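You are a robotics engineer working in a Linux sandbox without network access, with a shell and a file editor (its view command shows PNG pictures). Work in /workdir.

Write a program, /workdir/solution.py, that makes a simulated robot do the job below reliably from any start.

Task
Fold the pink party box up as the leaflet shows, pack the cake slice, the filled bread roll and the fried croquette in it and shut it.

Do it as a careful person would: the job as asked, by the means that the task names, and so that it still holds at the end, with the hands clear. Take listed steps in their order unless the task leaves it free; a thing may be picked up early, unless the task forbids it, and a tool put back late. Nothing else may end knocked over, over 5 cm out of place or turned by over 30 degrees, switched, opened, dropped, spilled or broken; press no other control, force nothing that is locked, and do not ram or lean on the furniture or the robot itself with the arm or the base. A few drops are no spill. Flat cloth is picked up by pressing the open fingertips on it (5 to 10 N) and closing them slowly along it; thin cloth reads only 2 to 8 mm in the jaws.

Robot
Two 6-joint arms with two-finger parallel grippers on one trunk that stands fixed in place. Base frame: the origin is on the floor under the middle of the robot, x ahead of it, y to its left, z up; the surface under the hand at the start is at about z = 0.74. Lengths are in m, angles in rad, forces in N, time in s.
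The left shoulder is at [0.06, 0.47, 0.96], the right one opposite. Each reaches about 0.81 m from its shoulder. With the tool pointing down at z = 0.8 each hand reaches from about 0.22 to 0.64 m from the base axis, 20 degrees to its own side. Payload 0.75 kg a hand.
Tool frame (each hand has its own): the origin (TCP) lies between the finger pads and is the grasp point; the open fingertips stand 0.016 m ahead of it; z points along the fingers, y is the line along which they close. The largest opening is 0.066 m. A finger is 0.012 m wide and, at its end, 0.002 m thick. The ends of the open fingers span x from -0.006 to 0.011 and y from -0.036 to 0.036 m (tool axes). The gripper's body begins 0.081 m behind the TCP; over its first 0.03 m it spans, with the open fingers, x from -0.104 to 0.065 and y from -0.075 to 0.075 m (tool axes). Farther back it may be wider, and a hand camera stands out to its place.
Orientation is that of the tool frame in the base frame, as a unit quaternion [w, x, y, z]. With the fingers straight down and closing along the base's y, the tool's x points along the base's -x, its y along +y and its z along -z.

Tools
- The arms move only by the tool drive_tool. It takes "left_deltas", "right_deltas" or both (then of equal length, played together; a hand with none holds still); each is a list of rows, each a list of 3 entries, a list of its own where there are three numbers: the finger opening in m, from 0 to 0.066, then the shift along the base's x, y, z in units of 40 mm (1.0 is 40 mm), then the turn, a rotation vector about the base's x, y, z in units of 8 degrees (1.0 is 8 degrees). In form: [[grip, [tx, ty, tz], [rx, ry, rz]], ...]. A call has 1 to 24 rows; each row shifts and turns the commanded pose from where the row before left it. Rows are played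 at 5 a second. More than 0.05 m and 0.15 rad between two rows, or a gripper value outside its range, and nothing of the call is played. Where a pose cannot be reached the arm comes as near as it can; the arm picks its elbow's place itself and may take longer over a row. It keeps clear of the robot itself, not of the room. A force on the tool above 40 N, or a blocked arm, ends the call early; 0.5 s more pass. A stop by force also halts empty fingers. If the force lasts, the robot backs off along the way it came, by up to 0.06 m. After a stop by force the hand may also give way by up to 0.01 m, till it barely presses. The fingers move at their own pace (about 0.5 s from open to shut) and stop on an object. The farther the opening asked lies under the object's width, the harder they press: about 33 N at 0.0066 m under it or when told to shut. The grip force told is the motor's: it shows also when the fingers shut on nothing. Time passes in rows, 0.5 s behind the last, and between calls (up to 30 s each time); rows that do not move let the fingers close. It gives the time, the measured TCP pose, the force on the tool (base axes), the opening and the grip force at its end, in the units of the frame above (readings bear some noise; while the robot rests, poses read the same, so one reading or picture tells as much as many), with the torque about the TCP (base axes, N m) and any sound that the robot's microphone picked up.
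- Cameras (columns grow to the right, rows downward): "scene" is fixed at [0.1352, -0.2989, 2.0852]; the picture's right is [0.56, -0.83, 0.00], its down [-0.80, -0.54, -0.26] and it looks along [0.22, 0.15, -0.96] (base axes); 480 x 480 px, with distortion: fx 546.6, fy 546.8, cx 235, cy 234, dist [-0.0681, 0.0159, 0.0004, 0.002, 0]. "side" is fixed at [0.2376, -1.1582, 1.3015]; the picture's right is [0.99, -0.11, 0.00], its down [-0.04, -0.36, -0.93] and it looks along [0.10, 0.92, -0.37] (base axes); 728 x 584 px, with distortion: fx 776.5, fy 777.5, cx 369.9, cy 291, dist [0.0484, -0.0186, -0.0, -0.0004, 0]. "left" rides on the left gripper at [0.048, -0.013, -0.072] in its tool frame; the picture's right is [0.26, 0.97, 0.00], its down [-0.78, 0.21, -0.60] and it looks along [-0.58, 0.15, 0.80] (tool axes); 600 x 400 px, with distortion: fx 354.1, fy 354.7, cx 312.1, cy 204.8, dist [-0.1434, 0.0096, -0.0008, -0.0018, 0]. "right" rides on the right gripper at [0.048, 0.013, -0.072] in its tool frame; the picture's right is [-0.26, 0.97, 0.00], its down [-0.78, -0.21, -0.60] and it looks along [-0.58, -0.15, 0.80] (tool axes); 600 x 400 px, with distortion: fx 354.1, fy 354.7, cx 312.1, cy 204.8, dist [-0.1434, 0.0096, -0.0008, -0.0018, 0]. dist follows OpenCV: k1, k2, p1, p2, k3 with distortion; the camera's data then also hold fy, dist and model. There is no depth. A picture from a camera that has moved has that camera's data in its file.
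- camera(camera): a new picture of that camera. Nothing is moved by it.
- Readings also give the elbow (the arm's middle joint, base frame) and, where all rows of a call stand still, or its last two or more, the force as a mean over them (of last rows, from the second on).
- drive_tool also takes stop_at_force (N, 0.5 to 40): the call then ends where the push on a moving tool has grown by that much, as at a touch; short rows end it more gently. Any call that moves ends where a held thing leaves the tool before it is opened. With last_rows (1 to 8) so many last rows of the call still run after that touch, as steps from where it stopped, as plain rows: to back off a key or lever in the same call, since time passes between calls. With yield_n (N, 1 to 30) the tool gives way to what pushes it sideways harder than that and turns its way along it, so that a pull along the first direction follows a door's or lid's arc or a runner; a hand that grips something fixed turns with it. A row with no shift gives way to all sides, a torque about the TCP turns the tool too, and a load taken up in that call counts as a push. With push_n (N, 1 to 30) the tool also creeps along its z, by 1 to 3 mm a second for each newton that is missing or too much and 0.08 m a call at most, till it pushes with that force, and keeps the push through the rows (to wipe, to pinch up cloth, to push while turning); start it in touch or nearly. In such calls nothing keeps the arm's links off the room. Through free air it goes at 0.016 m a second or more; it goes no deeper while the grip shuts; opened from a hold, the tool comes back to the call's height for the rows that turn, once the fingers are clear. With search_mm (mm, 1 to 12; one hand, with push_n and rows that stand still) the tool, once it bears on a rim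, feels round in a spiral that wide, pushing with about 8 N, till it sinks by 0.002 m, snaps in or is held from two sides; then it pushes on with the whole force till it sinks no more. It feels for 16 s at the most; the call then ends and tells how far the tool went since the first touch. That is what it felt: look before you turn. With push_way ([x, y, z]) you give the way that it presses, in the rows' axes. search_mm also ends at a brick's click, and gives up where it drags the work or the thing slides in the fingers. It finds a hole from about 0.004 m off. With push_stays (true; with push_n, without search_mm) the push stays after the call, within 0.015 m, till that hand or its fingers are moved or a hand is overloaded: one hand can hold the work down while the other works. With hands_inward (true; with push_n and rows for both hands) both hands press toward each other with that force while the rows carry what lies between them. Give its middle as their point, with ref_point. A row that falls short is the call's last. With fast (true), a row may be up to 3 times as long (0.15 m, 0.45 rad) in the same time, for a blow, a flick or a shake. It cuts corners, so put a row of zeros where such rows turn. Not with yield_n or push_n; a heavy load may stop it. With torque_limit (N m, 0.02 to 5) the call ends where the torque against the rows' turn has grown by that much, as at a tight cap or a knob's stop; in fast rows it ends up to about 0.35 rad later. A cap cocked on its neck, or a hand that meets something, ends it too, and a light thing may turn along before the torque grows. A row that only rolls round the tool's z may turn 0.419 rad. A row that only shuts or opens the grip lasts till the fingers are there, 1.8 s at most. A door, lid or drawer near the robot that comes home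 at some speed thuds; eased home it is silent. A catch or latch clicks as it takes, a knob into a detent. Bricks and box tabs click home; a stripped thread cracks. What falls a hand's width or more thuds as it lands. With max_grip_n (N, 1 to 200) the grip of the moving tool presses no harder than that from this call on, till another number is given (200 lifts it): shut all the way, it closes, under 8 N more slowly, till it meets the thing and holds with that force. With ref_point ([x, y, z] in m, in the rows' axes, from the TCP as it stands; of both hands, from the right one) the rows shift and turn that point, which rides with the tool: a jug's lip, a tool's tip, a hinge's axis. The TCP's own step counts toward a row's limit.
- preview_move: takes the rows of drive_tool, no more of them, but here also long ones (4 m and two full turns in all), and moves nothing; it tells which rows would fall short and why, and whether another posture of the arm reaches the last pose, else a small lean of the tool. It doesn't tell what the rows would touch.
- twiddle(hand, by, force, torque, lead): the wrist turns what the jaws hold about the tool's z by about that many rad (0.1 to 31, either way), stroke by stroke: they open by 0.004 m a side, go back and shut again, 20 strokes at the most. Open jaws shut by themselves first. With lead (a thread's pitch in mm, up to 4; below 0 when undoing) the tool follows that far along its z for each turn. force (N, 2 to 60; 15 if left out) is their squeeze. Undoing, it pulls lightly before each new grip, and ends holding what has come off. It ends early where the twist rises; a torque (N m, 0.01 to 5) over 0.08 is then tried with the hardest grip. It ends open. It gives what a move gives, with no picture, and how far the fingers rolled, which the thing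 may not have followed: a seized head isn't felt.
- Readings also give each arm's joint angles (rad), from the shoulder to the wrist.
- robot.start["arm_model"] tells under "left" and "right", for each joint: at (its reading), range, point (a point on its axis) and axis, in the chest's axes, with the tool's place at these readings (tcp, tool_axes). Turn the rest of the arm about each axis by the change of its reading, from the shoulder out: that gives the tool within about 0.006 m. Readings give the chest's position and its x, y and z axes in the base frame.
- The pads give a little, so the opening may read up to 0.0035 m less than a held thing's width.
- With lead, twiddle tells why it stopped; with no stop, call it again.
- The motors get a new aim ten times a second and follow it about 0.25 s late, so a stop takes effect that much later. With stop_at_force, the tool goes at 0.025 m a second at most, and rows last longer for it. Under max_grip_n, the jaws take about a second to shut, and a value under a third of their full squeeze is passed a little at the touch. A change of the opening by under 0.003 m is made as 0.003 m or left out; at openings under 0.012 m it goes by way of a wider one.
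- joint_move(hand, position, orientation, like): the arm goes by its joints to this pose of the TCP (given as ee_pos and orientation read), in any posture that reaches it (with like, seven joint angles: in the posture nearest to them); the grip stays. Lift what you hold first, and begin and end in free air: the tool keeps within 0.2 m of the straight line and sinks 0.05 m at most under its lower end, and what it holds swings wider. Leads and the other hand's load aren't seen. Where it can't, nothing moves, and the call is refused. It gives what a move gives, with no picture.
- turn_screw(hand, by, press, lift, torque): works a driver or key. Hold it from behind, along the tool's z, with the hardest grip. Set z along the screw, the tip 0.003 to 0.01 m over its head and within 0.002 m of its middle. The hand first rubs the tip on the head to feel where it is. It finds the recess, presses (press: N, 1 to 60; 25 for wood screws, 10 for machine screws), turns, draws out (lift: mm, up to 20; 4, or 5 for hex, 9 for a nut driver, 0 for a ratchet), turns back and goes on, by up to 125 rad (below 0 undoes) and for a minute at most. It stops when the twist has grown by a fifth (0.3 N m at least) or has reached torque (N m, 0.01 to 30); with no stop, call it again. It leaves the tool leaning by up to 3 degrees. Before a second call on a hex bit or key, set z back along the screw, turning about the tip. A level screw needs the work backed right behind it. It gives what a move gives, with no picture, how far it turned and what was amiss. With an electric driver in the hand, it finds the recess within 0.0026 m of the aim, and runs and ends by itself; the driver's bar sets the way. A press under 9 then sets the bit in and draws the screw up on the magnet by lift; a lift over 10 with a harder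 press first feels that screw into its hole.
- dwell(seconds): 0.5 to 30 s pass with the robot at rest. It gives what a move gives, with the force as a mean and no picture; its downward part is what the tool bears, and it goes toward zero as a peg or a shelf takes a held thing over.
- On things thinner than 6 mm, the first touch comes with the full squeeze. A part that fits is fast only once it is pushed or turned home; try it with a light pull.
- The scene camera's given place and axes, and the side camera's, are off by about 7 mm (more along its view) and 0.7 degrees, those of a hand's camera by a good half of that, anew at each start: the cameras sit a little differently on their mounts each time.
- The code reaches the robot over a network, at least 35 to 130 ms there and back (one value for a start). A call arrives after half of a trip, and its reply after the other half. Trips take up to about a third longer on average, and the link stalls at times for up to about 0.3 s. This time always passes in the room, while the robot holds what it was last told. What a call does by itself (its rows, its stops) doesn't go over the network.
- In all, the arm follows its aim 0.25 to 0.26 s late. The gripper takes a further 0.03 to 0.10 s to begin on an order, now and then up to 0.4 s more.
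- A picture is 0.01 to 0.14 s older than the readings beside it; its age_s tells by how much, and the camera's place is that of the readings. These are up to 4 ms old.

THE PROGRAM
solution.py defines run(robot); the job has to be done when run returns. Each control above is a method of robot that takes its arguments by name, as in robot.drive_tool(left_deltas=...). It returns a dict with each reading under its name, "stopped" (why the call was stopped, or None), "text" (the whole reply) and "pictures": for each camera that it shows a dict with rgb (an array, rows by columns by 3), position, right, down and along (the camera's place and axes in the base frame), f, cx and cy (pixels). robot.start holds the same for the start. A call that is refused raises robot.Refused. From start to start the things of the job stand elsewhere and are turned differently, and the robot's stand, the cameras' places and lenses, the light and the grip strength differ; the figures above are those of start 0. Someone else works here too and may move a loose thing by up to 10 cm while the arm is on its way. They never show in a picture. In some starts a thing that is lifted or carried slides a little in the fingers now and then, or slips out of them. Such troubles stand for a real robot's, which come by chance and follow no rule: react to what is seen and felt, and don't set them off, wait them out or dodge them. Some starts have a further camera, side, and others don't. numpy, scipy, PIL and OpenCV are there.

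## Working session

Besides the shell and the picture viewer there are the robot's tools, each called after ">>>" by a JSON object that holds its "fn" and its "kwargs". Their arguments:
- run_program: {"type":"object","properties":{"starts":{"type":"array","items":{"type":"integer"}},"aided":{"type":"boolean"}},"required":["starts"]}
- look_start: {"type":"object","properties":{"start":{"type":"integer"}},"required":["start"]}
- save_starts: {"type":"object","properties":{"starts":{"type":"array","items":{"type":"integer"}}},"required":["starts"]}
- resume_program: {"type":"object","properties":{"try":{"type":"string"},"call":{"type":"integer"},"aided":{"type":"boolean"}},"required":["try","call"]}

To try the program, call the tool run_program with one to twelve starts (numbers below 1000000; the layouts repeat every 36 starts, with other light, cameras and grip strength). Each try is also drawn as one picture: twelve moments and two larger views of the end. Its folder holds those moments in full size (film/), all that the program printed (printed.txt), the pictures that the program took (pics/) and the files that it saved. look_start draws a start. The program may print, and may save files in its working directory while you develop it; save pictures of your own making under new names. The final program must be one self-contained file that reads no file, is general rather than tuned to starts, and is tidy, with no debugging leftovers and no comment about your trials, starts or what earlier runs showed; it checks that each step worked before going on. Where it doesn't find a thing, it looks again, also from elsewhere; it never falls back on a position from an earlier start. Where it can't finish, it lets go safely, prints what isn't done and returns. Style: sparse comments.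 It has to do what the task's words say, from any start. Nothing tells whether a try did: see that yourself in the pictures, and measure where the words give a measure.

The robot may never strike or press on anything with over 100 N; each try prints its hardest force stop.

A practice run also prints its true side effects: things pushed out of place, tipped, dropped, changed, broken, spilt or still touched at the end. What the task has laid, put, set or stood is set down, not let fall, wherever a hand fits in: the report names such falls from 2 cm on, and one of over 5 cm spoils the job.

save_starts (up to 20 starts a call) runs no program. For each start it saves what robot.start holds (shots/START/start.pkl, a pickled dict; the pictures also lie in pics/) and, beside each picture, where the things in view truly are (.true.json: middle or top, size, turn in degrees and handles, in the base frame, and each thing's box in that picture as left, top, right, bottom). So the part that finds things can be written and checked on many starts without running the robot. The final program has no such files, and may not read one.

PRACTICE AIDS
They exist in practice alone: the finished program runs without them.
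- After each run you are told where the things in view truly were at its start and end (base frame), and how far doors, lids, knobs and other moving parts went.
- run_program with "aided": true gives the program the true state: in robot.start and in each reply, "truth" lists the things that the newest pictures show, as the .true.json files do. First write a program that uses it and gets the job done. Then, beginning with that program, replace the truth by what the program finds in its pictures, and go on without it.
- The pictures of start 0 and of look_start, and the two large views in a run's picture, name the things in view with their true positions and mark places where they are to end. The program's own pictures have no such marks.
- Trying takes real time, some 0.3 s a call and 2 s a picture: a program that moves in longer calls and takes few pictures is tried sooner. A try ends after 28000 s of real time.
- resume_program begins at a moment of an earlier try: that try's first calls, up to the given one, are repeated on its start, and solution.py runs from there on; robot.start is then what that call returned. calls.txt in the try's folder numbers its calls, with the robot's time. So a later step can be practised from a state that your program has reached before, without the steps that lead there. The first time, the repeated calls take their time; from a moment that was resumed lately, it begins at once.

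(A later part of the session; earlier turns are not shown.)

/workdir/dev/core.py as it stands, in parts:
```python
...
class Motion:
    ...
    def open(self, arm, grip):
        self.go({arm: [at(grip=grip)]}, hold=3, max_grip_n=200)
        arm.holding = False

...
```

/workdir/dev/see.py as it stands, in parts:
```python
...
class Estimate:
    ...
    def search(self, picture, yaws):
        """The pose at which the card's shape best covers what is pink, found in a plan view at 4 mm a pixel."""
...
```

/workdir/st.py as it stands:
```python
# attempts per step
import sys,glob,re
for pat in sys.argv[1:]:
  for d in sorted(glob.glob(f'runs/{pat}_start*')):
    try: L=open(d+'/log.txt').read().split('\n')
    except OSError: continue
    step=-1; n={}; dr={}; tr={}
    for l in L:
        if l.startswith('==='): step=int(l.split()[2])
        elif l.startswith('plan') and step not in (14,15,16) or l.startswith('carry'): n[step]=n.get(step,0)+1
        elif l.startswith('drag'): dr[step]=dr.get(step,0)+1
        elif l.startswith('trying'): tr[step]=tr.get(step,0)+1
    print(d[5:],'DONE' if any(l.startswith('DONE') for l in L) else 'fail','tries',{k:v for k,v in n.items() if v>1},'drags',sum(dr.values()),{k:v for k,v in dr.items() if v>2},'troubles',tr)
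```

>>> {"fn": "run_program", "kwargs": {"starts": [133,134,136,137,138,139,140,141], "aided": true}}

```text
start 133: the program ran to its end; ended at 829 s after 386 calls; force stops 1, the hardest at 40 N; side effects: none; picture: runs/107_start133/film.png
truly, at the start (base frame, m): pink party box middle [0.433, 0.354, 0.741], turned 8.0 degrees; cake slice middle [0.477, -0.02, 0.754], turned 1.0 degrees; pink party box inside top [0.433, 0.356, 0.743], turned 8.0 degrees; filled bread roll middle [0.484, -0.132, 0.754], turned -93.0 degrees; fried croquette middle [0.607, -0.107, 0.75], turned -111.0 degrees; pink party box left front ear middle [0.337, 0.247, 0.741], turned to -0.0 degrees (shut 90.0, open 0.0); pink party box left side middle [0.324, 0.338, 0.741], turned to -0.0 degrees (shut 90.0, open 0.0); pink party box front wall middle [0.447, 0.259, 0.741], turned to -0.0 degrees (shut 90.0, open 0.0); pink party box wall top middle [0.452, 0.227, 0.741], turned to -0.0 degrees (shut 90.0, open 0.0); pink party box inner wall middle [0.456, 0.196, 0.741], turned to -0.0 degrees (shut 90.0, open 0.0); pink party box left back ear middle [0.311, 0.43, 0.741], turned to 0.0 degrees (shut 90.0, open 0.0); pink party box back wall middle [0.42, 0.449, 0.741], turned to -0.0 degrees (shut 90.0, open 0.0); pink party box right front ear middle [0.556, 0.278, 0.741], turned to -0.0 degrees (shut 90.0, open 0.0); pink party box right side middle [0.543, 0.37, 0.741], turned to -0.0 degrees (shut 90.0, open 0.0); pink party box right back ear middle [0.529, 0.462, 0.741], turned to 0.0 degrees (shut 90.0, open 0.0); pink party box left lid wing middle [0.309, 0.528, 0.741], turned to 0.0 degrees (shut 90.0, open 0.0)
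truly, at the end (base frame, m): pink party box middle [0.386, 0.056, 0.742], turned 13.0 degrees; cake slice middle [0.458, -0.343, 0.754], turned -45.0 degrees; pink party box inside top [0.386, 0.057, 0.743], turned 13.0 degrees; filled bread roll middle [0.396, -0.283, 0.754], turned -99.0 degrees; fried croquette middle [0.501, -0.286, 0.75], turned -45.0 degrees; pink party box lid flap middle [0.324, 0.32, 0.742], turned to 0.0 degrees (shut 90.0, open 0.0); pink party box lid middle [0.343, 0.237, 0.742], turned to 0.1 degrees (shut 90.0, open 0.0); pink party box right lid wing middle [0.438, 0.263, 0.742], turned to 0.2 degrees (shut 90.0, open 0.0); pink party box left lid wing middle [0.247, 0.217, 0.742], turned to 0.0 degrees (shut 90.0, open 0.0)
truly, parts that move: pink party box left front ear turns from 90 (shut) to 0 (open) degrees: -0 at the start, -40.7 to 152 on the way, 84.3 at the end; pink party box left side turns from 90 (shut) to 0 (open) degrees: -0 at the start, -0 to 149.5 on the way, 68.5 at the end; pink party box front wall turns from 90 (shut) to 0 (open) degrees: -0 at the start, -0 to 90.5 on the way, 42.9 at the end; pink party box wall top turns from 90 (shut) to 0 (open) degrees: -0 at the start, -0 to 15.9 on the way, 2.7 at the end; pink party box inner wall turns from 90 (shut) to 0 (open) degrees: -0 at the start, -0 to 12.8 on the way, 1.3 at the end; pink party box left back ear turns from 90 (shut) to 0 (open) degrees: 0 at the start, -40.8 to 160.4 on the way, 89 at the end; pink party box back wall turns from 90 (shut) to 0 (open) degrees: -0 at the start, -0.2 to 0.9 on the way, -0.1 at the end; pink party box right front ear turns from 90 (shut) to 0 (open) degrees: -0 at the start, -77.8 to 158.2 on the way, 88 at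 the end
1 trying again: the bread roll is not where it should be
3 trying again: stopped in row 5 (right hand): the force on the tool pas
9 trying again: a side is out of reach
9 trying again: a side is out of reach
9 trying again: a side is out of reach
9 trying again: a side is out of reach
9 trying again: a side is out of reach
9 NOT DONE lock the front wall cpu 180

start 134: the program ran to its end; ended at 1209 s after 526 calls; force stops 0; side effects: none; picture: runs/107_start134/film.png
truly, at the start (base frame, m): pink party box middle [0.308, 0.177, 0.741], turned 16.0 degrees; cake slice middle [0.483, -0.268, 0.754], turned 105.0 degrees; pink party box inside top [0.307, 0.179, 0.743], turned 16.0 degrees; filled bread roll middle [0.394, -0.119, 0.754], turned -125.0 degrees; fried croquette middle [0.503, -0.088, 0.75], turned -21.0 degrees; pink party box front wall middle [0.334, 0.085, 0.741], turned to -0.0 degrees (shut 90.0, open 0.0); pink party box wall top middle [0.342, 0.054, 0.741], turned to -0.0 degrees (shut 90.0, open 0.0); pink party box right side middle [0.414, 0.207, 0.741], turned to -0.0 degrees (shut 90.0, open 0.0); pink party box right front ear middle [0.439, 0.118, 0.741], turned to -0.0 degrees (shut 90.0, open 0.0); pink party box inner wall middle [0.351, 0.023, 0.741], turned to -0.0 degrees (shut 90.0, open 0.0); pink party box left side middle [0.201, 0.147, 0.741], turned to -0.0 degrees (shut 90.0, open 0.0); pink party box left front ear middle [0.226, 0.058, 0.741], turned to -0.0 degrees (shut 90.0, open 0.0); pink party box back wall middle [0.282, 0.269, 0.741], turned to -0.0 degrees (shut 90.0, open 0.0); pink party box right back ear middle [0.389, 0.296, 0.741], turned to 0.0 degrees (shut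 90.0, open 0.0); pink party box left back ear middle [0.177, 0.237, 0.741], turned to 0.0 degrees (shut 90.0, open 0.0); pink party box lid middle [0.258, 0.357, 0.741], turned to -0.0 degrees (shut 90.0, open 0.0)
truly, at the end (base frame, m): pink party box middle [0.382, 0.006, 0.741], turned -1.0 degrees; cake slice middle [0.412, -0.005, 0.757], turned 180.0 degrees; pink party box inside top [0.382, 0.008, 0.743], turned -1.0 degrees; filled bread roll middle [0.34, 0.007, 0.757], turned -133.0 degrees; fried croquette middle [0.384, 0.045, 0.753], turned -1.0 degrees; pink party box wall top middle [0.381, -0.057, 0.8], turned to 88.8 degrees (shut 90.0, open 0.0); pink party box left front ear middle [0.329, -0.056, 0.77], turned to 89.6 degrees (shut 90.0, open 0.0); pink party box front wall middle [0.381, -0.06, 0.771], turned to 89.5 degrees (shut 90.0, open 0.0); pink party box inner wall middle [0.381, -0.053, 0.771], turned to 90.5 degrees (shut 90.0, open 0.0); pink party box lid flap middle [0.381, -0.049, 0.768], turned to 84.8 degrees (shut 90.0, open 0.0); pink party box left side middle [0.301, 0.007, 0.771], turned to 90.3 degrees (shut 90.0, open 0.0); pink party box left lid wing middle [0.305, 0.012, 0.775], turned to 90.6 degrees (shut 90.0, open 0.0); pink party box right front ear middle [0.433, -0.058, 0.77], turned to 89.6 degrees (shut 90.0, open 0.0); pink party box lid middle [0.382, 0.013, 0.796], turned to 95.0 degrees (shut 90.0, open 0.0); pink party box left back ear middle [0.331, 0.07, 0.77], turned to 89.9 degrees (shut 90.0, open 0.0); pink party box back wall middle [0.383, 0.074, 0.771], turned to 88.0 degrees (shut 90.0, open 0.0)
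truly, parts that move: pink party box front wall turns from 90 (shut) to 0 (open) degrees: -0 at the start, -0 to 90.5 on the way, 89.5 at the end; pink party box wall top turns from 90 (shut) to 0 (open) degrees: -0 at the start, -0 to 96.6 on the way, 88.8 at the end; pink party box right side turns from 90 (shut) to 0 (open) degrees: -0 at the start, -0 to 160 on the way, 90.1 at the end; pink party box right front ear turns from 90 (shut) to 0 (open) degrees: -0 at the start, -74.8 to 153.3 on the way, 89.6 at the end; pink party box inner wall turns from 90 (shut) to 0 (open) degrees: -0 at the start, -0 to 112.3 on the way, 90.5 at the end; pink party box left side turns from 90 (shut) to 0 (open) degrees: -0 at the start, -0 to 161.2 on the way, 90.3 at the end; pink party box left front ear turns from 90 (shut) to 0 (open) degrees: -0 at the start, -78.8 to 156.2 on the way, 89.6 at the end; pink party box back wall turns from 90 (shut) to 0 (open) degrees: -0 at the start, -0.8 to 90.5 on the way, 88 at the end
17 DONE at call 526 cpu 270

start 136: the program ran to its end; ended at 1183 s after 533 calls; force stops 0; side effects: none; picture: runs/107_start136/film.png
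truly, at the start (base frame, m): pink party box middle [0.444, 0.129, 0.741], turned 26.0 degrees; cake slice middle [0.441, -0.206, 0.754], turned -91.0 degrees; pink party box inside top [0.443, 0.13, 0.743], turned 26.0 degrees; filled bread roll middle [0.598, -0.184, 0.754], turned 137.0 degrees; fried croquette middle [0.448, -0.141, 0.75], turned 1.0 degrees; pink party box left side middle [0.345, 0.08, 0.741], turned to -0.0 degrees (shut 90.0, open 0.0); pink party box left back ear middle [0.304, 0.163, 0.741], turned to 0.0 degrees (shut 90.0, open 0.0); pink party box left front ear middle [0.385, -0.003, 0.741], turned to -0.0 degrees (shut 90.0, open 0.0); pink party box back wall middle [0.402, 0.215, 0.741], turned to -0.0 degrees (shut 90.0, open 0.0); pink party box front wall middle [0.486, 0.042, 0.741], turned to -0.0 degrees (shut 90.0, open 0.0); pink party box wall top middle [0.5, 0.013, 0.741], turned to -0.0 degrees (shut 90.0, open 0.0); pink party box left lid wing middle [0.273, 0.256, 0.741], turned to 0.0 degrees (shut 90.0, open 0.0); pink party box inner wall middle [0.514, -0.015, 0.741], turned to -0.0 degrees (shut 90.0, open 0.0); pink party box lid middle [0.363, 0.296, 0.741], turned to -0.0 degrees (shut 90.0, open 0.0); pink party box right side middle [0.544, 0.177, 0.741], turned to -0.0 degrees (shut 90.0, open 0.0); pink party box right back ear middle [0.503, 0.26, 0.741], turned to 0.0 degrees (shut 90.0, open 0.0)
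truly, at the end (base frame, m): pink party box middle [0.383, 0.001, 0.741], turned -1.0 degrees; cake slice middle [0.407, -0.008, 0.757], turned 179.0 degrees; pink party box inside top [0.383, 0.003, 0.743], turned -1.0 degrees; filled bread roll middle [0.344, 0.001, 0.757], turned 104.0 degrees; fried croquette middle [0.386, 0.041, 0.753], turned 0.0 degrees; pink party box wall top middle [0.381, -0.062, 0.799], turned to 91.2 degrees (shut 90.0, open 0.0); pink party box left front ear middle [0.329, -0.061, 0.77], turned to 89.6 degrees (shut 90.0, open 0.0); pink party box front wall middle [0.381, -0.065, 0.771], turned to 89.5 degrees (shut 90.0, open 0.0); pink party box inner wall middle [0.381, -0.058, 0.771], turned to 88.1 degrees (shut 90.0, open 0.0); pink party box lid flap middle [0.382, -0.054, 0.768], turned to 84.8 degrees (shut 90.0, open 0.0); pink party box left side middle [0.301, 0.003, 0.771], turned to 90.2 degrees (shut 90.0, open 0.0); pink party box left lid wing middle [0.306, 0.008, 0.775], turned to 91.9 degrees (shut 90.0, open 0.0); pink party box right front ear middle [0.433, -0.063, 0.77], turned to 89.6 degrees (shut 90.0, open 0.0); pink party box lid middle [0.383, 0.008, 0.796], turned to 95.0 degrees (shut 90.0, open 0.0); pink party box left back ear middle [0.332, 0.066, 0.77], turned to 89.7 degrees (shut 90.0, open 0.0); pink party box back wall middle [0.384, 0.069, 0.771], turned to 88.0 degrees (shut 90.0, open 0.0)
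truly, parts that move: pink party box left side turns from 90 (shut) to 0 (open) degrees: -0 at the start, -0 to 161 on the way, 90.2 at the end; pink party box left back ear turns from 90 (shut) to 0 (open) degrees: 0 at the start, -78.2 to 169.9 on the way, 89.7 at the end; pink party box left front ear turns from 90 (shut) to 0 (open) degrees: -0 at the start, -78.2 to 155.2 on the way, 89.6 at the end; pink party box back wall turns from 90 (shut) to 0 (open) degrees: -0 at the start, -0.5 to 90.6 on the way, 88 at the end; pink party box front wall turns from 90 (shut) to 0 (open) degrees: -0 at the start, -0 to 90.5 on the way, 89.5 at the end; pink party box wall top turns from 90 (shut) to 0 (open) degrees: -0 at the start, -0 to 96.5 on the way, 91.2 at the end; pink party box left lid wing turns from 90 (shut) to 0 (open) degrees: 0 at the start, 0 to 172 on the way, 91.9 at the end; pink party box inner wall turns from 90 (shut) to 0 (open) degrees: -0 at the start, -0 to 112.7 on the way, 88.1 at the end
16 trying again: the cake slice has moved
16 trying again: the cake slice has moved
17 DONE at call 533 cpu 259

start 137: the program ran to its end; ended at 1367 s after 614 calls; force stops 0; side effects: none; picture: runs/107_start137/film.png
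truly, at the start (base frame, m): pink party box middle [0.483, 0.316, 0.741], turned 176.0 degrees; cake slice middle [0.382, -0.092, 0.754], turned 158.0 degrees; pink party box inside top [0.483, 0.314, 0.743], turned 176.0 degrees; filled bread roll middle [0.474, -0.166, 0.754], turned 37.0 degrees; fried croquette middle [0.571, -0.125, 0.75], turned 72.0 degrees; pink party box right back ear middle [0.366, 0.232, 0.741], turned to 0.0 degrees (shut 90.0, open 0.0); pink party box right lid wing middle [0.371, 0.134, 0.741], turned to 0.0 degrees (shut 90.0, open 0.0); pink party box right side middle [0.373, 0.324, 0.741], turned to -0.0 degrees (shut 90.0, open 0.0); pink party box back wall middle [0.476, 0.22, 0.741], turned to -0.0 degrees (shut 90.0, open 0.0); pink party box lid middle [0.469, 0.13, 0.741], turned to -0.0 degrees (shut 90.0, open 0.0); pink party box lid flap middle [0.462, 0.044, 0.741], turned to -0.0 degrees (shut 90.0, open 0.0); pink party box right front ear middle [0.38, 0.417, 0.741], turned to -0.0 degrees (shut 90.0, open 0.0); pink party box left back ear middle [0.587, 0.215, 0.741], turned to 0.0 degrees (shut 90.0, open 0.0); pink party box front wall middle [0.491, 0.411, 0.741], turned to -0.0 degrees (shut 90.0, open 0.0); pink party box left lid wing middle [0.567, 0.119, 0.741], turned to 0.0 degrees (shut 90.0, open 0.0); pink party box left side middle [0.594, 0.307, 0.741], turned to -0.0 degrees (shut 90.0, open 0.0)
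truly, at the end (base frame, m): pink party box middle [0.388, 0.009, 0.741], turned -1.0 degrees; cake slice middle [0.418, 0.002, 0.757], turned 180.0 degrees; pink party box inside top [0.388, 0.01, 0.743], turned -1.0 degrees; filled bread roll middle [0.348, 0.01, 0.757], turned 42.0 degrees; fried croquette middle [0.395, 0.046, 0.753], turned -178.0 degrees; pink party box wall top middle [0.387, -0.055, 0.799], turned to 93.9 degrees (shut 90.0, open 0.0); pink party box left front ear middle [0.336, -0.054, 0.77], turned to 89.6 degrees (shut 90.0, open 0.0); pink party box front wall middle [0.387, -0.058, 0.771], turned to 89.5 degrees (shut 90.0, open 0.0); pink party box inner wall middle [0.387, -0.051, 0.77], turned to 85.4 degrees (shut 90.0, open 0.0); pink party box lid flap middle [0.387, -0.047, 0.768], turned to 84.7 degrees (shut 90.0, open 0.0); pink party box left side middle [0.307, 0.01, 0.771], turned to 90.6 degrees (shut 90.0, open 0.0); pink party box left lid wing middle [0.312, 0.015, 0.775], turned to 92.3 degrees (shut 90.0, open 0.0); pink party box right front ear middle [0.439, -0.055, 0.77], turned to 89.6 degrees (shut 90.0, open 0.0); pink party box lid middle [0.388, 0.016, 0.796], turned to 95.0 degrees (shut 90.0, open 0.0); pink party box left back ear middle [0.337, 0.073, 0.77], turned to 89.6 degrees (shut 90.0, open 0.0); pink party box back wall middle [0.389, 0.076, 0.771], turned to 88.0 degrees (shut 90.0, open 0.0)
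truly, parts that move: pink party box right back ear turns from 90 (shut) to 0 (open) degrees: 0 at the start, -77.5 to 168.6 on the way, 89.5 at the end; pink party box right lid wing turns from 90 (shut) to 0 (open) degrees: 0 at the start, 0 to 172 on the way, 100.3 at the end; pink party box right side turns from 90 (shut) to 0 (open) degrees: -0 at the start, -0 to 160.9 on the way, 90.8 at the end; pink party box back wall turns from 90 (shut) to 0 (open) degrees: -0 at the start, -0.8 to 90.5 on the way, 88 at the end; pink party box lid turns from 90 (shut) to 0 (open) degrees: -0 at the start, -0.4 to 95.1 on the way, 95 at the end; pink party box lid flap turns from 90 (shut) to 0 (open) degrees: -0 at the start, -0 to 121.5 on the way, 84.7 at the end; pink party box right front ear turns from 90 (shut) to 0 (open) degrees: -0 at the start, -77.6 to 154.7 on the way, 89.6 at the end; pink party box left back ear turns from 90 (shut) to 0 (open) degrees: 0 at the start, -77.3 to 169.3 on the way, 89.6 at the end
1 trying again: the cake slice is not where it should be
17 DONE at call 614 cpu 235

start 138: the program ran to its end; ended at 1161 s after 506 calls; force stops 0; side effects: none; picture: runs/107_start138/film.png
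truly, at the start (base frame, m): pink party box middle [0.445, 0.061, 0.741], turned 13.0 degrees; cake slice middle [0.465, -0.29, 0.754], turned 17.0 degrees; pink party box inside top [0.445, 0.063, 0.743], turned 13.0 degrees; filled bread roll middle [0.339, -0.273, 0.754], turned -171.0 degrees; fried croquette middle [0.434, -0.205, 0.75], turned 166.0 degrees; pink party box left side middle [0.337, 0.037, 0.741], turned to -0.0 degrees (shut 90.0, open 0.0); pink party box left back ear middle [0.317, 0.128, 0.741], turned to 0.0 degrees (shut 90.0, open 0.0); pink party box left front ear middle [0.357, -0.053, 0.741], turned to -0.0 degrees (shut 90.0, open 0.0); pink party box back wall middle [0.424, 0.155, 0.741], turned to -0.0 degrees (shut 90.0, open 0.0); pink party box left lid wing middle [0.308, 0.225, 0.741], turned to 0.0 degrees (shut 90.0, open 0.0); pink party box front wall middle [0.466, -0.032, 0.741], turned to -0.0 degrees (shut 90.0, open 0.0); pink party box inner wall middle [0.48, -0.095, 0.741], turned to -0.0 degrees (shut 90.0, open 0.0); pink party box wall top middle [0.473, -0.064, 0.741], turned to -0.0 degrees (shut 90.0, open 0.0); pink party box lid middle [0.405, 0.243, 0.741], turned to -0.0 degrees (shut 90.0, open 0.0); pink party box right side middle [0.553, 0.085, 0.741], turned to -0.0 degrees (shut 90.0, open 0.0); pink party box right back ear middle [0.533, 0.176, 0.741], turned to 0.0 degrees (shut 90.0, open 0.0)
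truly, at the end (base frame, m): pink party box middle [0.384, 0.005, 0.741], turned -1.0 degrees; cake slice middle [0.417, -0.004, 0.757], turned -1.0 degrees; pink party box inside top [0.384, 0.007, 0.743], turned -1.0 degrees; filled bread roll middle [0.347, 0.003, 0.757], turned -168.0 degrees; fried croquette middle [0.395, 0.039, 0.753], turned -178.0 degrees; pink party box wall top middle [0.384, -0.059, 0.799], turned to 91.7 degrees (shut 90.0, open 0.0); pink party box left front ear middle [0.332, -0.058, 0.77], turned to 89.6 degrees (shut 90.0, open 0.0); pink party box front wall middle [0.384, -0.062, 0.771], turned to 89.5 degrees (shut 90.0, open 0.0); pink party box inner wall middle [0.384, -0.055, 0.771], turned to 87.6 degrees (shut 90.0, open 0.0); pink party box lid flap middle [0.384, -0.05, 0.768], turned to 84.8 degrees (shut 90.0, open 0.0); pink party box left side middle [0.303, 0.006, 0.771], turned to 90.1 degrees (shut 90.0, open 0.0); pink party box left lid wing middle [0.308, 0.011, 0.775], turned to 91.3 degrees (shut 90.0, open 0.0); pink party box lid middle [0.385, 0.012, 0.796], turned to 95.0 degrees (shut 90.0, open 0.0); pink party box right front ear middle [0.435, -0.059, 0.77], turned to 89.6 degrees (shut 90.0, open 0.0); pink party box left back ear middle [0.333, 0.069, 0.77], turned to 89.5 degrees (shut 90.0, open 0.0); pink party box back wall middle [0.385, 0.073, 0.771], turned to 88.0 degrees (shut 90.0, open 0.0)
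truly, parts that move: pink party box left side turns from 90 (shut) to 0 (open) degrees: -0 at the start, -0 to 160.9 on the way, 90.1 at the end; pink party box left back ear turns from 90 (shut) to 0 (open) degrees: 0 at the start, -77.6 to 168.8 on the way, 89.5 at the end; pink party box left front ear turns from 90 (shut) to 0 (open) degrees: -0 at the start, -77.6 to 153.4 on the way, 89.6 at the end; pink party box back wall turns from 90 (shut) to 0 (open) degrees: -0 at the start, -0.5 to 90.5 on the way, 88 at the end; pink party box left lid wing turns from 90 (shut) to 0 (open) degrees: 0 at the start, 0 to 172 on the way, 91.3 at the end; pink party box front wall turns from 90 (shut) to 0 (open) degrees: -0 at the start, -0 to 90.5 on the way, 89.5 at the end; pink party box inner wall turns from 90 (shut) to 0 (open) degrees: -0 at the start, -0 to 110.9 on the way, 87.6 at the end; pink party box wall top turns from 90 (shut) to 0 (open) degrees: -0 at the start, -0 to 96.6 on the way, 91.7 at the end
16 trying again: the cake slice is not where it should be
17 DONE at call 506 cpu 247

start 139: the program ran to its end; ended at 1170 s after 509 calls; force stops 0; side effects: none; picture: runs/107_start139/film.png
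truly, at the start (base frame, m): pink party box middle [0.432, 0.037, 0.741], turned 21.0 degrees; cake slice middle [0.371, -0.201, 0.754], turned 13.0 degrees; pink party box inside top [0.431, 0.039, 0.743], turned 21.0 degrees; filled bread roll middle [0.539, -0.25, 0.754], turned 131.0 degrees; fried croquette middle [0.398, -0.309, 0.75], turned -136.0 degrees; pink party box left side middle [0.328, -0.001, 0.741], turned to -0.0 degrees (shut 90.0, open 0.0); pink party box left back ear middle [0.296, 0.085, 0.741], turned to 0.0 degrees (shut 90.0, open 0.0); pink party box back wall middle [0.398, 0.127, 0.741], turned to -0.0 degrees (shut 90.0, open 0.0); pink party box left front ear middle [0.361, -0.088, 0.741], turned to -0.0 degrees (shut 90.0, open 0.0); pink party box front wall middle [0.465, -0.052, 0.741], turned to -0.0 degrees (shut 90.0, open 0.0); pink party box left lid wing middle [0.273, 0.18, 0.741], turned to 0.0 degrees (shut 90.0, open 0.0); pink party box wall top middle [0.477, -0.083, 0.741], turned to -0.0 degrees (shut 90.0, open 0.0); pink party box lid middle [0.366, 0.212, 0.741], turned to -0.0 degrees (shut 90.0, open 0.0); pink party box right side middle [0.535, 0.076, 0.741], turned to -0.0 degrees (shut 90.0, open 0.0); pink party box inner wall middle [0.488, -0.113, 0.741], turned to -0.0 degrees (shut 90.0, open 0.0); pink party box right back ear middle [0.503, 0.163, 0.741], turned to 0.0 degrees (shut 90.0, open 0.0)
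truly, at the end (base frame, m): pink party box middle [0.373, 0.01, 0.741], turned 0.0 degrees; cake slice middle [0.401, 0.005, 0.757], turned 0.0 degrees; pink party box inside top [0.373, 0.011, 0.743], turned 0.0 degrees; filled bread roll middle [0.331, 0.008, 0.757], turned 135.0 degrees; fried croquette middle [0.375, 0.05, 0.753], turned -180.0 degrees; pink party box wall top middle [0.373, -0.054, 0.799], turned to 94.0 degrees (shut 90.0, open 0.0); pink party box left front ear middle [0.321, -0.054, 0.771], turned to 89.6 degrees (shut 90.0, open 0.0); pink party box front wall middle [0.373, -0.057, 0.771], turned to 89.5 degrees (shut 90.0, open 0.0); pink party box inner wall middle [0.373, -0.05, 0.77], turned to 85.3 degrees (shut 90.0, open 0.0); pink party box lid flap middle [0.373, -0.045, 0.769], turned to 85.0 degrees (shut 90.0, open 0.0); pink party box left side middle [0.291, 0.009, 0.771], turned to 90.0 degrees (shut 90.0, open 0.0); pink party box left lid wing middle [0.296, 0.014, 0.775], turned to 90.8 degrees (shut 90.0, open 0.0); pink party box lid middle [0.373, 0.017, 0.796], turned to 94.8 degrees (shut 90.0, open 0.0); pink party box right front ear middle [0.425, -0.053, 0.77], turned to 89.6 degrees (shut 90.0, open 0.0); pink party box left back ear middle [0.32, 0.073, 0.771], turned to 89.5 degrees (shut 90.0, open 0.0); pink party box back wall middle [0.372, 0.077, 0.771], turned to 88.0 degrees (shut 90.0, open 0.0)
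truly, parts that move: pink party box left side turns from 90 (shut) to 0 (open) degrees: -0 at the start, -0 to 161 on the way, 90 at the end; pink party box left back ear turns from 90 (shut) to 0 (open) degrees: 0 at the start, -78 to 167.7 on the way, 89.5 at the end; pink party box back wall turns from 90 (shut) to 0 (open) degrees: -0 at the start, -0.7 to 90.6 on the way, 88 at the end; pink party box left front ear turns from 90 (shut) to 0 (open) degrees: -0 at the start, -78 to 158.5 on the way, 89.6 at the end; pink party box front wall turns from 90 (shut) to 0 (open) degrees: -0 at the start, -0 to 90.6 on the way, 89.5 at the end; pink party box left lid wing turns from 90 (shut) to 0 (open) degrees: 0 at the start, 0 to 172 on the way, 90.8 at the end; pink party box wall top turns from 90 (shut) to 0 (open) degrees: -0 at the start, -0 to 97.1 on the way, 94 at the end; pink party box lid turns from 90 (shut) to 0 (open) degrees: -0 at the start, -0.4 to 94.8 on the way, 94.8 at the end
17 DONE at call 509 cpu 252

start 140: the program ran to its end; ended at 1174 s after 529 calls; force stops 0; side effects: none; picture: runs/107_start140/film.png
truly, at the start (base frame, m): pink party box middle [0.493, 0.139, 0.741], turned -1.0 degrees; cake slice middle [0.417, -0.167, 0.754], turned -52.0 degrees; pink party box inside top [0.493, 0.14, 0.743], turned -1.0 degrees; filled bread roll middle [0.523, -0.259, 0.754], turned 104.0 degrees; fried croquette middle [0.368, -0.266, 0.75], turned -138.0 degrees; pink party box left side middle [0.382, 0.141, 0.741], turned to -0.0 degrees (shut 90.0, open 0.0); pink party box left front ear middle [0.381, 0.048, 0.741], turned to -0.0 degrees (shut 90.0, open 0.0); pink party box left back ear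 middle [0.384, 0.233, 0.741], turned to 0.0 degrees (shut 90.0, open 0.0); pink party box front wall middle [0.491, 0.043, 0.741], turned to -0.0 degrees (shut 90.0, open 0.0); pink party box wall top middle [0.491, 0.011, 0.741], turned to -0.0 degrees (shut 90.0, open 0.0); pink party box inner wall middle [0.49, -0.021, 0.741], turned to -0.0 degrees (shut 90.0, open 0.0); pink party box back wall middle [0.494, 0.235, 0.741], turned to -0.0 degrees (shut 90.0, open 0.0); pink party box left lid wing middle [0.398, 0.33, 0.741], turned to 0.0 degrees (shut 90.0, open 0.0); pink party box right side middle [0.603, 0.137, 0.741], turned to -0.0 degrees (shut 90.0, open 0.0); pink party box lid middle [0.496, 0.325, 0.741], turned to -0.0 degrees (shut 90.0, open 0.0); pink party box right front ear middle [0.602, 0.044, 0.741], turned to -0.0 degrees (shut 90.0, open 0.0)
truly, at the end (base frame, m): pink party box middle [0.385, 0.006, 0.741], turned 0.0 degrees; cake slice middle [0.413, 0.0, 0.757], turned 1.0 degrees; pink party box inside top [0.385, 0.008, 0.743], turned 0.0 degrees; filled bread roll middle [0.346, 0.005, 0.757], turned 104.0 degrees; fried croquette middle [0.388, 0.046, 0.753], turned -179.0 degrees; pink party box wall top middle [0.385, -0.058, 0.799], turned to 91.1 degrees (shut 90.0, open 0.0); pink party box left front ear middle [0.333, -0.057, 0.77], turned to 89.6 degrees (shut 90.0, open 0.0); pink party box front wall middle [0.385, -0.061, 0.771], turned to 89.5 degrees (shut 90.0, open 0.0); pink party box inner wall middle [0.385, -0.054, 0.771], turned to 88.2 degrees (shut 90.0, open 0.0); pink party box lid flap middle [0.385, -0.049, 0.768], turned to 84.8 degrees (shut 90.0, open 0.0); pink party box left side middle [0.304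, 0.006, 0.771], turned to 90.2 degrees (shut 90.0, open 0.0); pink party box left lid wing middle [0.309, 0.011, 0.775], turned to 91.6 degrees (shut 90.0, open 0.0); pink party box lid middle [0.385, 0.013, 0.796], turned to 95.0 degrees (shut 90.0, open 0.0); pink party box right front ear middle [0.437, -0.058, 0.77], turned to 89.6 degrees (shut 90.0, open 0.0); pink party box left back ear middle [0.333, 0.069, 0.77], turned to 90.1 degrees (shut 90.0, open 0.0); pink party box back wall middle [0.385, 0.074, 0.771], turned to 88.0 degrees (shut 90.0, open 0.0)
truly, parts that move: pink party box left side turns from 90 (shut) to 0 (open) degrees: -0 at the start, -0 to 161.1 on the way, 90.2 at the end; pink party box left front ear turns from 90 (shut) to 0 (open) degrees: -0 at the start, -78.3 to 154.2 on the way, 89.6 at the end; pink party box left back ear turns from 90 (shut) to 0 (open) degrees: 0 at the start, -78.3 to 168.3 on the way, 90.1 at the end; pink party box front wall turns from 90 (shut) to 0 (open) degrees: -0 at the start, -0 to 90.5 on the way, 89.5 at the end; pink party box wall top turns from 90 (shut) to 0 (open) degrees: -0 at the start, -0 to 96.7 on the way, 91.1 at the end; pink party box inner wall turns from 90 (shut) to 0 (open) degrees: -0 at the start, -0 to 111.9 on the way, 88.2 at the end; pink party box back wall turns from 90 (shut) to 0 (open) degrees: -0 at the start, -0.8 to 90.6 on the way, 88 at the end; pink party box left lid wing turns from 90 (shut) to 0 (open) degrees: 0 at the start, 0 to 172 on the way, 91.6 at the end
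17 DONE at call 529 cpu 250

start 141: the program ran to its end; ended at 1133 s after 497 calls; force stops 0; side effects: none; picture: runs/107_start141/film.png
truly, at the start (base frame, m): pink party box middle [0.505, 0.196, 0.741], turned -19.0 degrees; cake slice middle [0.299, -0.015, 0.754], turned -105.0 degrees; pink party box inside top [0.506, 0.198, 0.743], turned -19.0 degrees; filled bread roll middle [0.477, -0.049, 0.754], turned 168.0 degrees; fried croquette middle [0.581, -0.17, 0.75], turned -37.0 degrees; pink party box left front ear middle [0.371, 0.144, 0.741], turned to -0.0 degrees (shut 90.0, open 0.0); pink party box inner wall middle [0.454, 0.044, 0.741], turned to -0.0 degrees (shut 90.0, open 0.0); pink party box left side middle [0.401, 0.231, 0.741], turned to -0.0 degrees (shut 90.0, open 0.0); pink party box wall top middle [0.464, 0.075, 0.741], turned to -0.0 degrees (shut 90.0, open 0.0); pink party box front wall middle [0.475, 0.105, 0.741], turned to -0.0 degrees (shut 90.0, open 0.0); pink party box left back ear middle [0.43, 0.319, 0.741], turned to 0.0 degrees (shut 90.0, open 0.0); pink party box right front ear middle [0.58, 0.073, 0.741], turned to -0.0 degrees (shut 90.0, open 0.0); pink party box back wall middle [0.536, 0.287, 0.741], turned to -0.0 degrees (shut 90.0, open 0.0); pink party box left lid wing middle [0.473, 0.407, 0.741], turned to 0.0 degrees (shut 90.0, open 0.0); pink party box right side middle [0.61, 0.16, 0.741], turned to -0.0 degrees (shut 90.0, open 0.0); pink party box lid middle [0.565, 0.372, 0.741], turned to -0.0 degrees (shut 90.0, open 0.0)
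truly, at the end (base frame, m): pink party box middle [0.385, 0.002, 0.741], turned -1.0 degrees; cake slice middle [0.409, -0.008, 0.757], turned 179.0 degrees; pink party box inside top [0.385, 0.003, 0.743], turned -1.0 degrees; filled bread roll middle [0.347, 0.003, 0.757], turned -75.0 degrees; fried croquette middle [0.393, 0.042, 0.753], turned 180.0 degrees; pink party box wall top middle [0.383, -0.062, 0.799], turned to 92.8 degrees (shut 90.0, open 0.0); pink party box left front ear middle [0.331, -0.061, 0.77], turned to 89.6 degrees (shut 90.0, open 0.0); pink party box front wall middle [0.383, -0.065, 0.771], turned to 89.5 degrees (shut 90.0, open 0.0); pink party box inner wall middle [0.383, -0.058, 0.771], turned to 86.5 degrees (shut 90.0, open 0.0); pink party box lid flap middle [0.383, -0.054, 0.768], turned to 84.7 degrees (shut 90.0, open 0.0); pink party box left side middle [0.303, 0.003, 0.771], turned to 90.1 degrees (shut 90.0, open 0.0); pink party box left lid wing middle [0.308, 0.008, 0.775], turned to 91.8 degrees (shut 90.0, open 0.0); pink party box right front ear middle [0.435, -0.063, 0.77], turned to 89.6 degrees (shut 90.0, open 0.0); pink party box lid middle [0.385, 0.009, 0.796], turned to 95.0 degrees (shut 90.0, open 0.0); pink party box left back ear middle [0.334, 0.066, 0.77], turned to 89.7 degrees (shut 90.0, open 0.0); pink party box back wall middle [0.386, 0.069, 0.771], turned to 88.0 degrees (shut 90.0, open 0.0)
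truly, parts that move: pink party box left front ear turns from 90 (shut) to 0 (open) degrees: -0 at the start, -77.4 to 152.2 on the way, 89.6 at the end; pink party box inner wall turns from 90 (shut) to 0 (open) degrees: -0 at the start, -0 to 112 on the way, 86.5 at the end; pink party box left side turns from 90 (shut) to 0 (open) degrees: -0 at the start, -0 to 160.8 on the way, 90.1 at the end; pink party box wall top turns from 90 (shut) to 0 (open) degrees: -0 at the start, -0 to 96.9 on the way, 92.8 at the end; pink party box front wall turns from 90 (shut) to 0 (open) degrees: -0 at the start, -0 to 90.5 on the way, 89.5 at the end; pink party box left back ear turns from 90 (shut) to 0 (open) degrees: 0 at the start, -77.4 to 169 on the way, 89.7 at the end; pink party box right front ear turns from 90 (shut) to 0 (open) degrees: -0 at the start, -75.6 to 156.1 on the way, 89.6 at the end; pink party box back wall turns from 90 (shut) to 0 (open) degrees: -0 at the start, -0.9 to 90.6 on the way, 88 at the end
17 DONE at call 497 cpu 244
```

```bash
cd /workdir; python3 st.py 107; for r in runs/107_*; do echo $r; grep '>>>' $r/log.txt; done
```

```text
107_start133 fail tries {1: 4, 2: 2} drags 4 {} troubles {1: 1, 3: 1, 9: 6}
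107_start134 DONE tries {1: 2, 2: 2, 11: 2} drags 5 {} troubles {}
107_start136 DONE tries {1: 3, 2: 2, 16: 3} drags 5 {} troubles {16: 2}
107_start137 DONE tries {1: 3, 2: 2, 12: 2} drags 12 {2: 7} troubles {1: 1}
107_start138 DONE tries {2: 2, 16: 2} drags 6 {} troubles {16: 1}
107_start139 DONE tries {1: 2, 2: 2} drags 6 {} troubles {}
107_start140 DONE tries {2: 2, 3: 2, 12: 2} drags 6 {} troubles {}
107_start141 DONE tries {1: 3, 2: 2} drags 6 {} troubles {}
runs/107_start133
>>> l [1, 0] floor -1.1 |   1.2  0.2 |   1.3  0.3 | lifted 11 left 11
>>> r [-1, 0] floor -7.8 |   0.5 -1.6 |  -0.8 -6.4 | lifted 68 left 31
runs/107_start134
>>> l [1, 0] floor  0.8 |   1.8  0.4 |   1.8  0.1 | lifted 10 left 10
>>> r [-1, 0] floor -1.6 |   0.8  0.2 |   0.4  0.2 | lifted 9 left 9
>>> l [1, 0] floor  1.0 |   2.1  0.3 |   2.2  0.1 | lifted 9 left 9
>>> r [-1, 0] floor  0.3 |  -0.3  0.0 |  -0.5  0.2 | lifted 2 left 2
>>> r [-1, 0] floor  0.5 |  -0.6  0.2 |  -1.3  0.3 | lifted 82 left 39
>>> l [0, 1] floor  0.5 |   0.5  0.1 |   0.0  0.3 | lifted 7 left 7
runs/107_start136
>>> l [1, 0] floor  0.0 |   0.6  0.3 |   0.3  0.1 | lifted 9 left 9
>>> r [-1, 0] floor -2.2 |   0.7  0.1 |   0.4 -0.1 | lifted 61 left 26
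>>> l [1, 0] floor  0.2 |   2.5  0.5 |   2.5  0.3 | lifted 12 left 12
>>> r [-1, 0] floor -0.3 |  -0.2 -0.1 |  -0.6 -0.2 | lifted 17 left 17
>>> l [0, 1] floor -0.5 |   1.0  0.3 |   0.3  1.0 | lifted 8 left 8
runs/107_start137
>>> l [1, 0] floor  0.7 |   1.8  0.5 |   1.4  0.4 | lifted 8 left 8
>>> r [-1, 0] floor -0.1 |   1.2  0.4 |   0.8  0.5 | lifted 12 left 12
>>> l [1, 0] floor -0.2 |   2.6  0.3 |   2.6  0.1 | lifted 12 left 12
>>> r [-1, 0] floor -10.1 |  -1.7 -2.7 |  -2.1 -2.9 | lifted 69 left 33
>>> l [0, 1] floor -0.6 |   0.5  0.3 |  -0.2  0.6 | lifted 12 left 12
runs/107_start138
>>> l [1, 0] floor -0.3 |   1.6  0.1 |   1.3 -0.1 | lifted 7 left 7
>>> r [-1, 0] floor -0.5 |   1.3  0.2 |  -0.7  0.5 | lifted 11 left 11
>>> l [1, 0] floor -0.9 |   3.0  0.3 |   3.0 -0.2 | lifted 11 left 11
>>> r [-1, 0] floor  0.1 |   0.6  0.3 |  -0.2  0.6 | lifted 8 left 8
>>> l [0, 1] floor -1.0 |   2.0 -0.1 |   1.3  0.1 | lifted 7 left 7
runs/107_start139
>>> l [1, 0] floor  0.5 |   1.0 -0.2 |   1.2  0.1 | lifted 7 left 7
>>> r [-1, 0] floor  0.3 |   1.6  0.1 |  -1.2  0.0 | lifted 12 left 12
>>> l [1, 0] floor -0.4 |   1.0  0.1 |   1.4  0.3 | lifted 29 left 13
>>> r [-1, 0] floor -0.4 |  -0.5  0.1 |  -2.2  0.5 | lifted 61 left 28
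>>> l [0, 1] floor -0.2 |   0.6 -0.1 |   0.3 -0.4 | lifted 8 left 8
runs/107_start140
>>> l [1, 0] floor  0.3 |   0.9  0.2 |   1.1  0.0 | lifted 6 left 6
>>> r [-1, 0] floor -0.9 |   1.5  0.2 |   1.1  0.2 | lifted 2 left 2
>>> r [-1, 0] floor -0.8 |   0.2  0.0 |  -0.4 -0.1 | lifted 76 left 35
>>> l [1, 0] floor -0.1 |   1.4  0.5 |   1.8  0.2 | lifted 7 left 7
>>> r [-1, 0] floor -0.4 |   0.8  0.1 |   0.5  0.0 | lifted 6 left 6
>>> l [0, 1] floor -0.6 |   1.5  0.0 |   1.0  0.2 | lifted 11 left 11
runs/107_start141
>>> l [1, 0] floor  1.5 |   0.6  0.5 |   1.1  0.3 | lifted 10 left 10
>>> r [-1, 0] floor  0.1 |   2.3 -0.0 |   1.2 -0.0 | lifted 8 left 8
>>> l [1, 0] floor -0.6 |   0.1  0.1 |   0.7  0.3 | lifted 7 left 7
>>> r [-1, 0] floor  0.1 |   1.2  0.3 |   0.8  0.0 | lifted 17 left 17
>>> l [0, 1] floor -0.0 |   1.3 -0.1 |   0.9  0.1 | lifted 7 left 7
```

```bash
cd /workdir; cat > /tmp/m.py <<'EOF'
import glob,re,sys,collections
for pat in ('runs/080_*','runs/092_*','runs/094_*','runs/107_*'):
    S=collections.defaultdict(list)
    for f in sorted(glob.glob(pat+'/log.txt')):
        step=None;k=0;a=0
        for l in open(f):
            if l.startswith('==='): step=int(l.split()[2])
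            m=re.match(r'\s+#\d+ (\w+) \w:e=\[(.*?)\].*\|(.*)',l)
            if not m: continue
            if m[1]=='lift_edge':
                k+=1; n={2:'rs',3:'ls',10:'rlw',11:'llw',12:'lf'}.get(step); v=re.search(rf' {n}=(-?\d+)',m[3])
                if v: a=int(v[1])
            else:
                if k: S[step].append(a)
                k=0;a=0
    print(pat)
    for s in sorted(S): print('  ',s,sorted(S[s]))
EOF
python3 /tmp/m.py; awk '/=== step 3 /,/=== step 4 /' runs/107_start133/log.txt | cut -c1-170
```

```text
runs/080_*
   2 [7, 7, 9, 9, 9, 9, 10, 10]
   3 [8, 9, 11, 11, 11, 11, 11, 12]
   10 [9, 11, 12, 12, 12, 14, 15, 16]
   11 [7, 13, 18, 18, 18, 18, 19, 19]
   12 [7, 7, 8, 8, 9, 18, 20, 22]
runs/092_*
   2 [6, 7, 9, 9, 9, 10, 10, 10, 11, 11, 12]
   3 [6, 7, 7, 9, 11, 11, 11, 13, 13, 13, 17]
   10 [9, 9, 10, 13, 15, 15, 16, 16, 16, 16, 18]
   11 [6, 17, 17, 18, 18, 18, 19, 19, 19, 20, 28]
   12 [6, 8, 8, 8, 8, 8, 10, 10, 21, 22, 24]
runs/094_*
   2 [6, 7, 9, 9, 10, 10, 10, 10, 10, 10, 11]
   3 [8, 9, 10, 10, 10, 11, 11, 13, 14, 16, 16]
   10 [10, 10, 12, 13, 14, 14, 14, 14, 16, 16, 17]
   11 [12, 12, 18, 18, 18, 18, 18, 18, 19, 19, 30]
   12 [3, 4, 5, 7, 7, 8, 8, 8, 20, 20, 20, 29]
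runs/107_*
   2 [6, 7, 7, 8, 9, 10, 10, 11]
   3 [0, 8, 9, 11, 12, 12, 26, 31, 35]
   10 [7, 7, 9, 11, 12, 12, 13]
   11 [2, 6, 8, 17, 17, 28, 33, 39]
   12 [7, 7, 7, 8, 8, 11, 12]
=== step 3 fold up a side from call 135 cpu 23
goal [418.  60.   2.] m=9
drag [418.  60.   2.] m=18 l:18(j7) c=1 z=[ 0.1 -0.2] b=[ 0.3 -0.9] 0
#137 confirm 63/4 at 397,204,19 err [2.1 2.4 1.2] |
  #138 approach l:e=[1 0 1] F=[2 0 3] g=48 |
  #139 pinch l:e=[ 0 -1  0] F=[1 0 3] g=48 |
  #140 shut l:e=[-1 -2 -1] F=[1 0 2] g=2 | rs=91 box=391,201,18
  #141 pull l:e=[0 1 1] F=[-10   9   2] g=2 | box=410,58,1
  #142 open l:e=[1 1 1] F=[-9  8  2] g=24 |
  #143 let_go l:e=[1 0 0] F=[11 -9 -1] g=24 |
#147 inspect 505/54 at 415,63,1 err [ 4.6  4.7 -0.2] |
plan [415.  63.   1.] m=6 r:6(things) c=3 z=[0.1 0.6] b=[ 0.3 -0.8] 0 l:10(things) c=7 z=[ 0.2 -0.5] b=[0.1 0.8] 0
#151 confirm 47/0 at 416,62,1 err [ 6.1  4.2 -0.2] |
  #152 approach r:e=[-1  2  0] F=[0 1 3] g=66 l:e=[1 1 1] F=[-4  3  4] g=0 |
  #153 press l:e=[ 1 -1  3] F=[-6  5 10] g=0 | box=410,57,1
  #154 press l:e=[0 0 0] F=[-5  4 24] g=0 |
#155 confirm 13/0 at 415,62,1 err [ 5.   5.2 -0.3] |
#156 confirm 163/0 at 415,62,1 err [ 4.7  5.  -0.4] |
  #157 lift_edge r:e=[-2 -4 -8] F=[ 0 -1  2] g=66 |
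  #158 lift_edge r:e=[-7  3 -1] F=[-6 -6  4] g=66 | box=410,57,0
  #159 lift_edge r:e=[ 1 -3 -6] F=[-10  -2  -4] g=66 | box=410,57,1
  #160 lift_edge r:e=[23 -9  3] F=[-2  1 -7] g=66 | ls=68 box=411,57,1
  #161 lift_edge r:e=[2 0 2] F=[2 2 3] g=66 | ls=31
>>> r [-1, 0] floor -7.8 |   0.5 -1.6 |  -0.8 -6.4 | lifted 68 left 31
#163 !! stopped in row 5 (right hand): the force on the tool passed its limit at 40 N (the readings are from after the stop); the commanded pose is now the measured one
trying again: stopped in row 5 (right hand): the force on the tool passed its limit at 40 N (the readings are from after the stop); the commanded pose is now the measured
  #164 open r:e=[2 1 2] F=[1 0 3] g=38 | ls=144 lbe=-24 lfe=-24 box=414,59,0
  #165 let_go l:e=[ 5 -1  6] F=[ 6 -5 -4] g=0 r:e=[-6 -2  2] F=[ 2  4 -3] g=38 | ls=79 lbe=-18 lfe=-18 box=439,53,5
  #166 let_go l:e=[ 4 -1  6] F=[ 6 -4 -3] g=0 r:e=[-5 -3  0] F=[ 5  7 -3] g=38 |
#171 inspect 492/86 514/47 569/29 265/250 265/245 at 443,58,5 err [ 4.   5.4 -0.5] |
  leaves ls=80(79) lfe=-16(-18) lbe=-20(-18)
table 294.0 -404.0 foods cake [ 464. -337.] err [5.9 5.9] -1 t0 brea [ 401. -277.] err [5.3 6.3] -81 t0 croq [ 507. -279.] err [5.9 7. ] 1 t0
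=== step 4 fold in an ear from call 173 cpu 102
```

```bash
cd /workdir && awk '/=== step 8 /,0' runs/107_start133/log.txt | cut -c1-170 | head -50
```

```text
=== step 8 raise the front from call 255 cpu 123
goal [398.  60.  12.] m=2
drag [398.  60.  12.] m=16 l:16(j7) c=2 z=[-0.1 -0.4] b=[0.1 0.9] 0
#258 confirm 37/2 at 430,58,-8 err [ 7.1  3.1 -0.2] |
  #259 approach l:e=[0 1 0] F=[-8  6  1] g=48 |
  #260 pinch l:e=[1 2 0] F=[ 2 -1  2] g=48 |
  #261 shut l:e=[-1  1 -2] F=[-1  1  3] g=2 | rs=90 box=423,54,-8
  #262 pull l:e=[1 2 0] F=[ 7 -5 -4] g=2 | box=393,59,12
  #263 open l:e=[0 2 0] F=[ 6 -3 -3] g=24 |
  #264 let_go l:e=[0 0 1] F=[ 7 -5 -2] g=24 |
#269 inspect 516/10 at 398,63,12 err [4.8 4.3 0. ] |
plan [398.  63.  12.] m=0 r:7(reach) c=2 z=[0.4 0.2] b=[-0.9  0.1] 0 l:11(things) c=4 z=[ 0.1 -0.6] b=[ 0.2 -0.8] 0
#273 confirm 170/9 at 398,61,12 err [4.5 2.2 0.2] |
  #274 approach r:e=[0 2 2] F=[1 1 3] g=66 l:e=[ 0  2 -1] F=[1 0 2] g=48 |
  #275 pinch l:e=[0 1 1] F=[0 0 2] g=48 |
  #276 shut l:e=[-1  1 -1] F=[-2  2  4] g=2 |
#277 confirm 56/2 at 398,61,12 err [ 5.3  2.5 -0. ] |
  #278 raise_front r:e=[0 0 0] F=[0 0 3] g=66 l:e=[ 0  1 -1] F=[ 7 -6 -5] g=2 | rs=87 box=394,57,13 t4 z8
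  #279 raise_front r:e=[ 5 -2  1] F=[ -6 -14   1] g=66 l:e=[ 3  5 -2] F=[-5  7  1] g=2 | fw=90 wt=16 iw=13 lfe=95 rs=91 rfe=90 box=396,64,11
  #280 raise_front r:e=[4 1 0] F=[ 5  7 -2] g=66 | fw=44 wt=3 iw=1 lfe=84 rfe=88 box=395,60,12
  #281 open l:e=[ 1  1 -1] F=[-3  3  2] g=24 | box=395,59,12
  #282 let_go l:e=[ 1  0 -1] F=[ 6 -4 -4] g=24 |
#287 inspect 553/15 491/55 487/62 487/64 at 400,63,12 err [4.6 4.3 0.3] fw~41(44) wt~4(3) iw~4(1) |
  leaves ls=68(68) rs=92(90)
=== step 9 lock the front wall from call 287 cpu 172
trying again: a side is out of reach
#291 inspect 537/15 at 400,63,12 err [4.8 4.4 0.4] |
table 294.0 -404.0 foods cake [ 462. -339.] err [3.6 4.4] -0 t0 brea [ 399. -278.] err [3.1 5. ] -81 t0 croq [ 504. -280.] err [3.3 6.1] 1 t0
square [400.  63.  12.] m=19 l:19(j7) c=0 z=[0. 0.] b=[-0.2  1. ] 0
#296 confirm 86/23 at 392,62,11 err [-2.7  3.4 -1.5] |
#297 confirm 162/0 at 399,64,12 err [4.  4.9 0.2] |
  #298 approach l:e=[-1  0  2] F=[1 0 3] g=48 |
  #299 pinch l:e=[0 1 0] F=[2 0 1] g=48 |
  #300 shut l:e=[-3  2 -4] F=[-8  8  3] g=2 | box=392,59,12
  #301 open l:e=[-2  1 -4] F=[ 4 -2  1] g=24 | box=392,58,12
  #302 let_go l:e=[ 0  0 -2] F=[ 1  0 -4] g=24 |
#307 inspect 531/22 at 397,63,12 err [4.7 4.9 0.4] |
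trying again: a side is out of reach
#311 inspect 547/10 at 397,63,12 err [4.8 5.1 0.5] |
table 294.0 -404.0 foods cake [ 461. -338.] err [3.3 5. ] -2 t0 brea [ 399. -278.] err [2.9 5.2] -81 t0 croq [ 504. -280.] err [3.3 6.1] 1 t0
square [397.  63.  12.] m=20 l:20(j7) c=0 z=[0. 0.] b=[-0.2  1. ] 0
#316 confirm 96/20 at 391,63,11 err [-1.5  4.6 -1.2] |
  #317 approach l:e=[1 1 2] F=[ 1 -1  2] g=48 |
  #318 pinch l:e=[0 0 0] F=[1 1 2] g=48 |
  #319 shut l:e=[-2  1 -3] F=[ 5 -3  5] g=2 | box=384,55,12
  #320 open l:e=[-2  1 -4] F=[0 1 1] g=24 |
  #321 let_go l:e=[0 0 0] F=[ 1  0 -4] g=24 |
#326 inspect 542/8 at 388,60,13 err [4.1 5.3 0.5] |
trying again: a side is out of reach
#330 inspect 367/76 at 388,60,13 err [4.  5.  0.5] |
```

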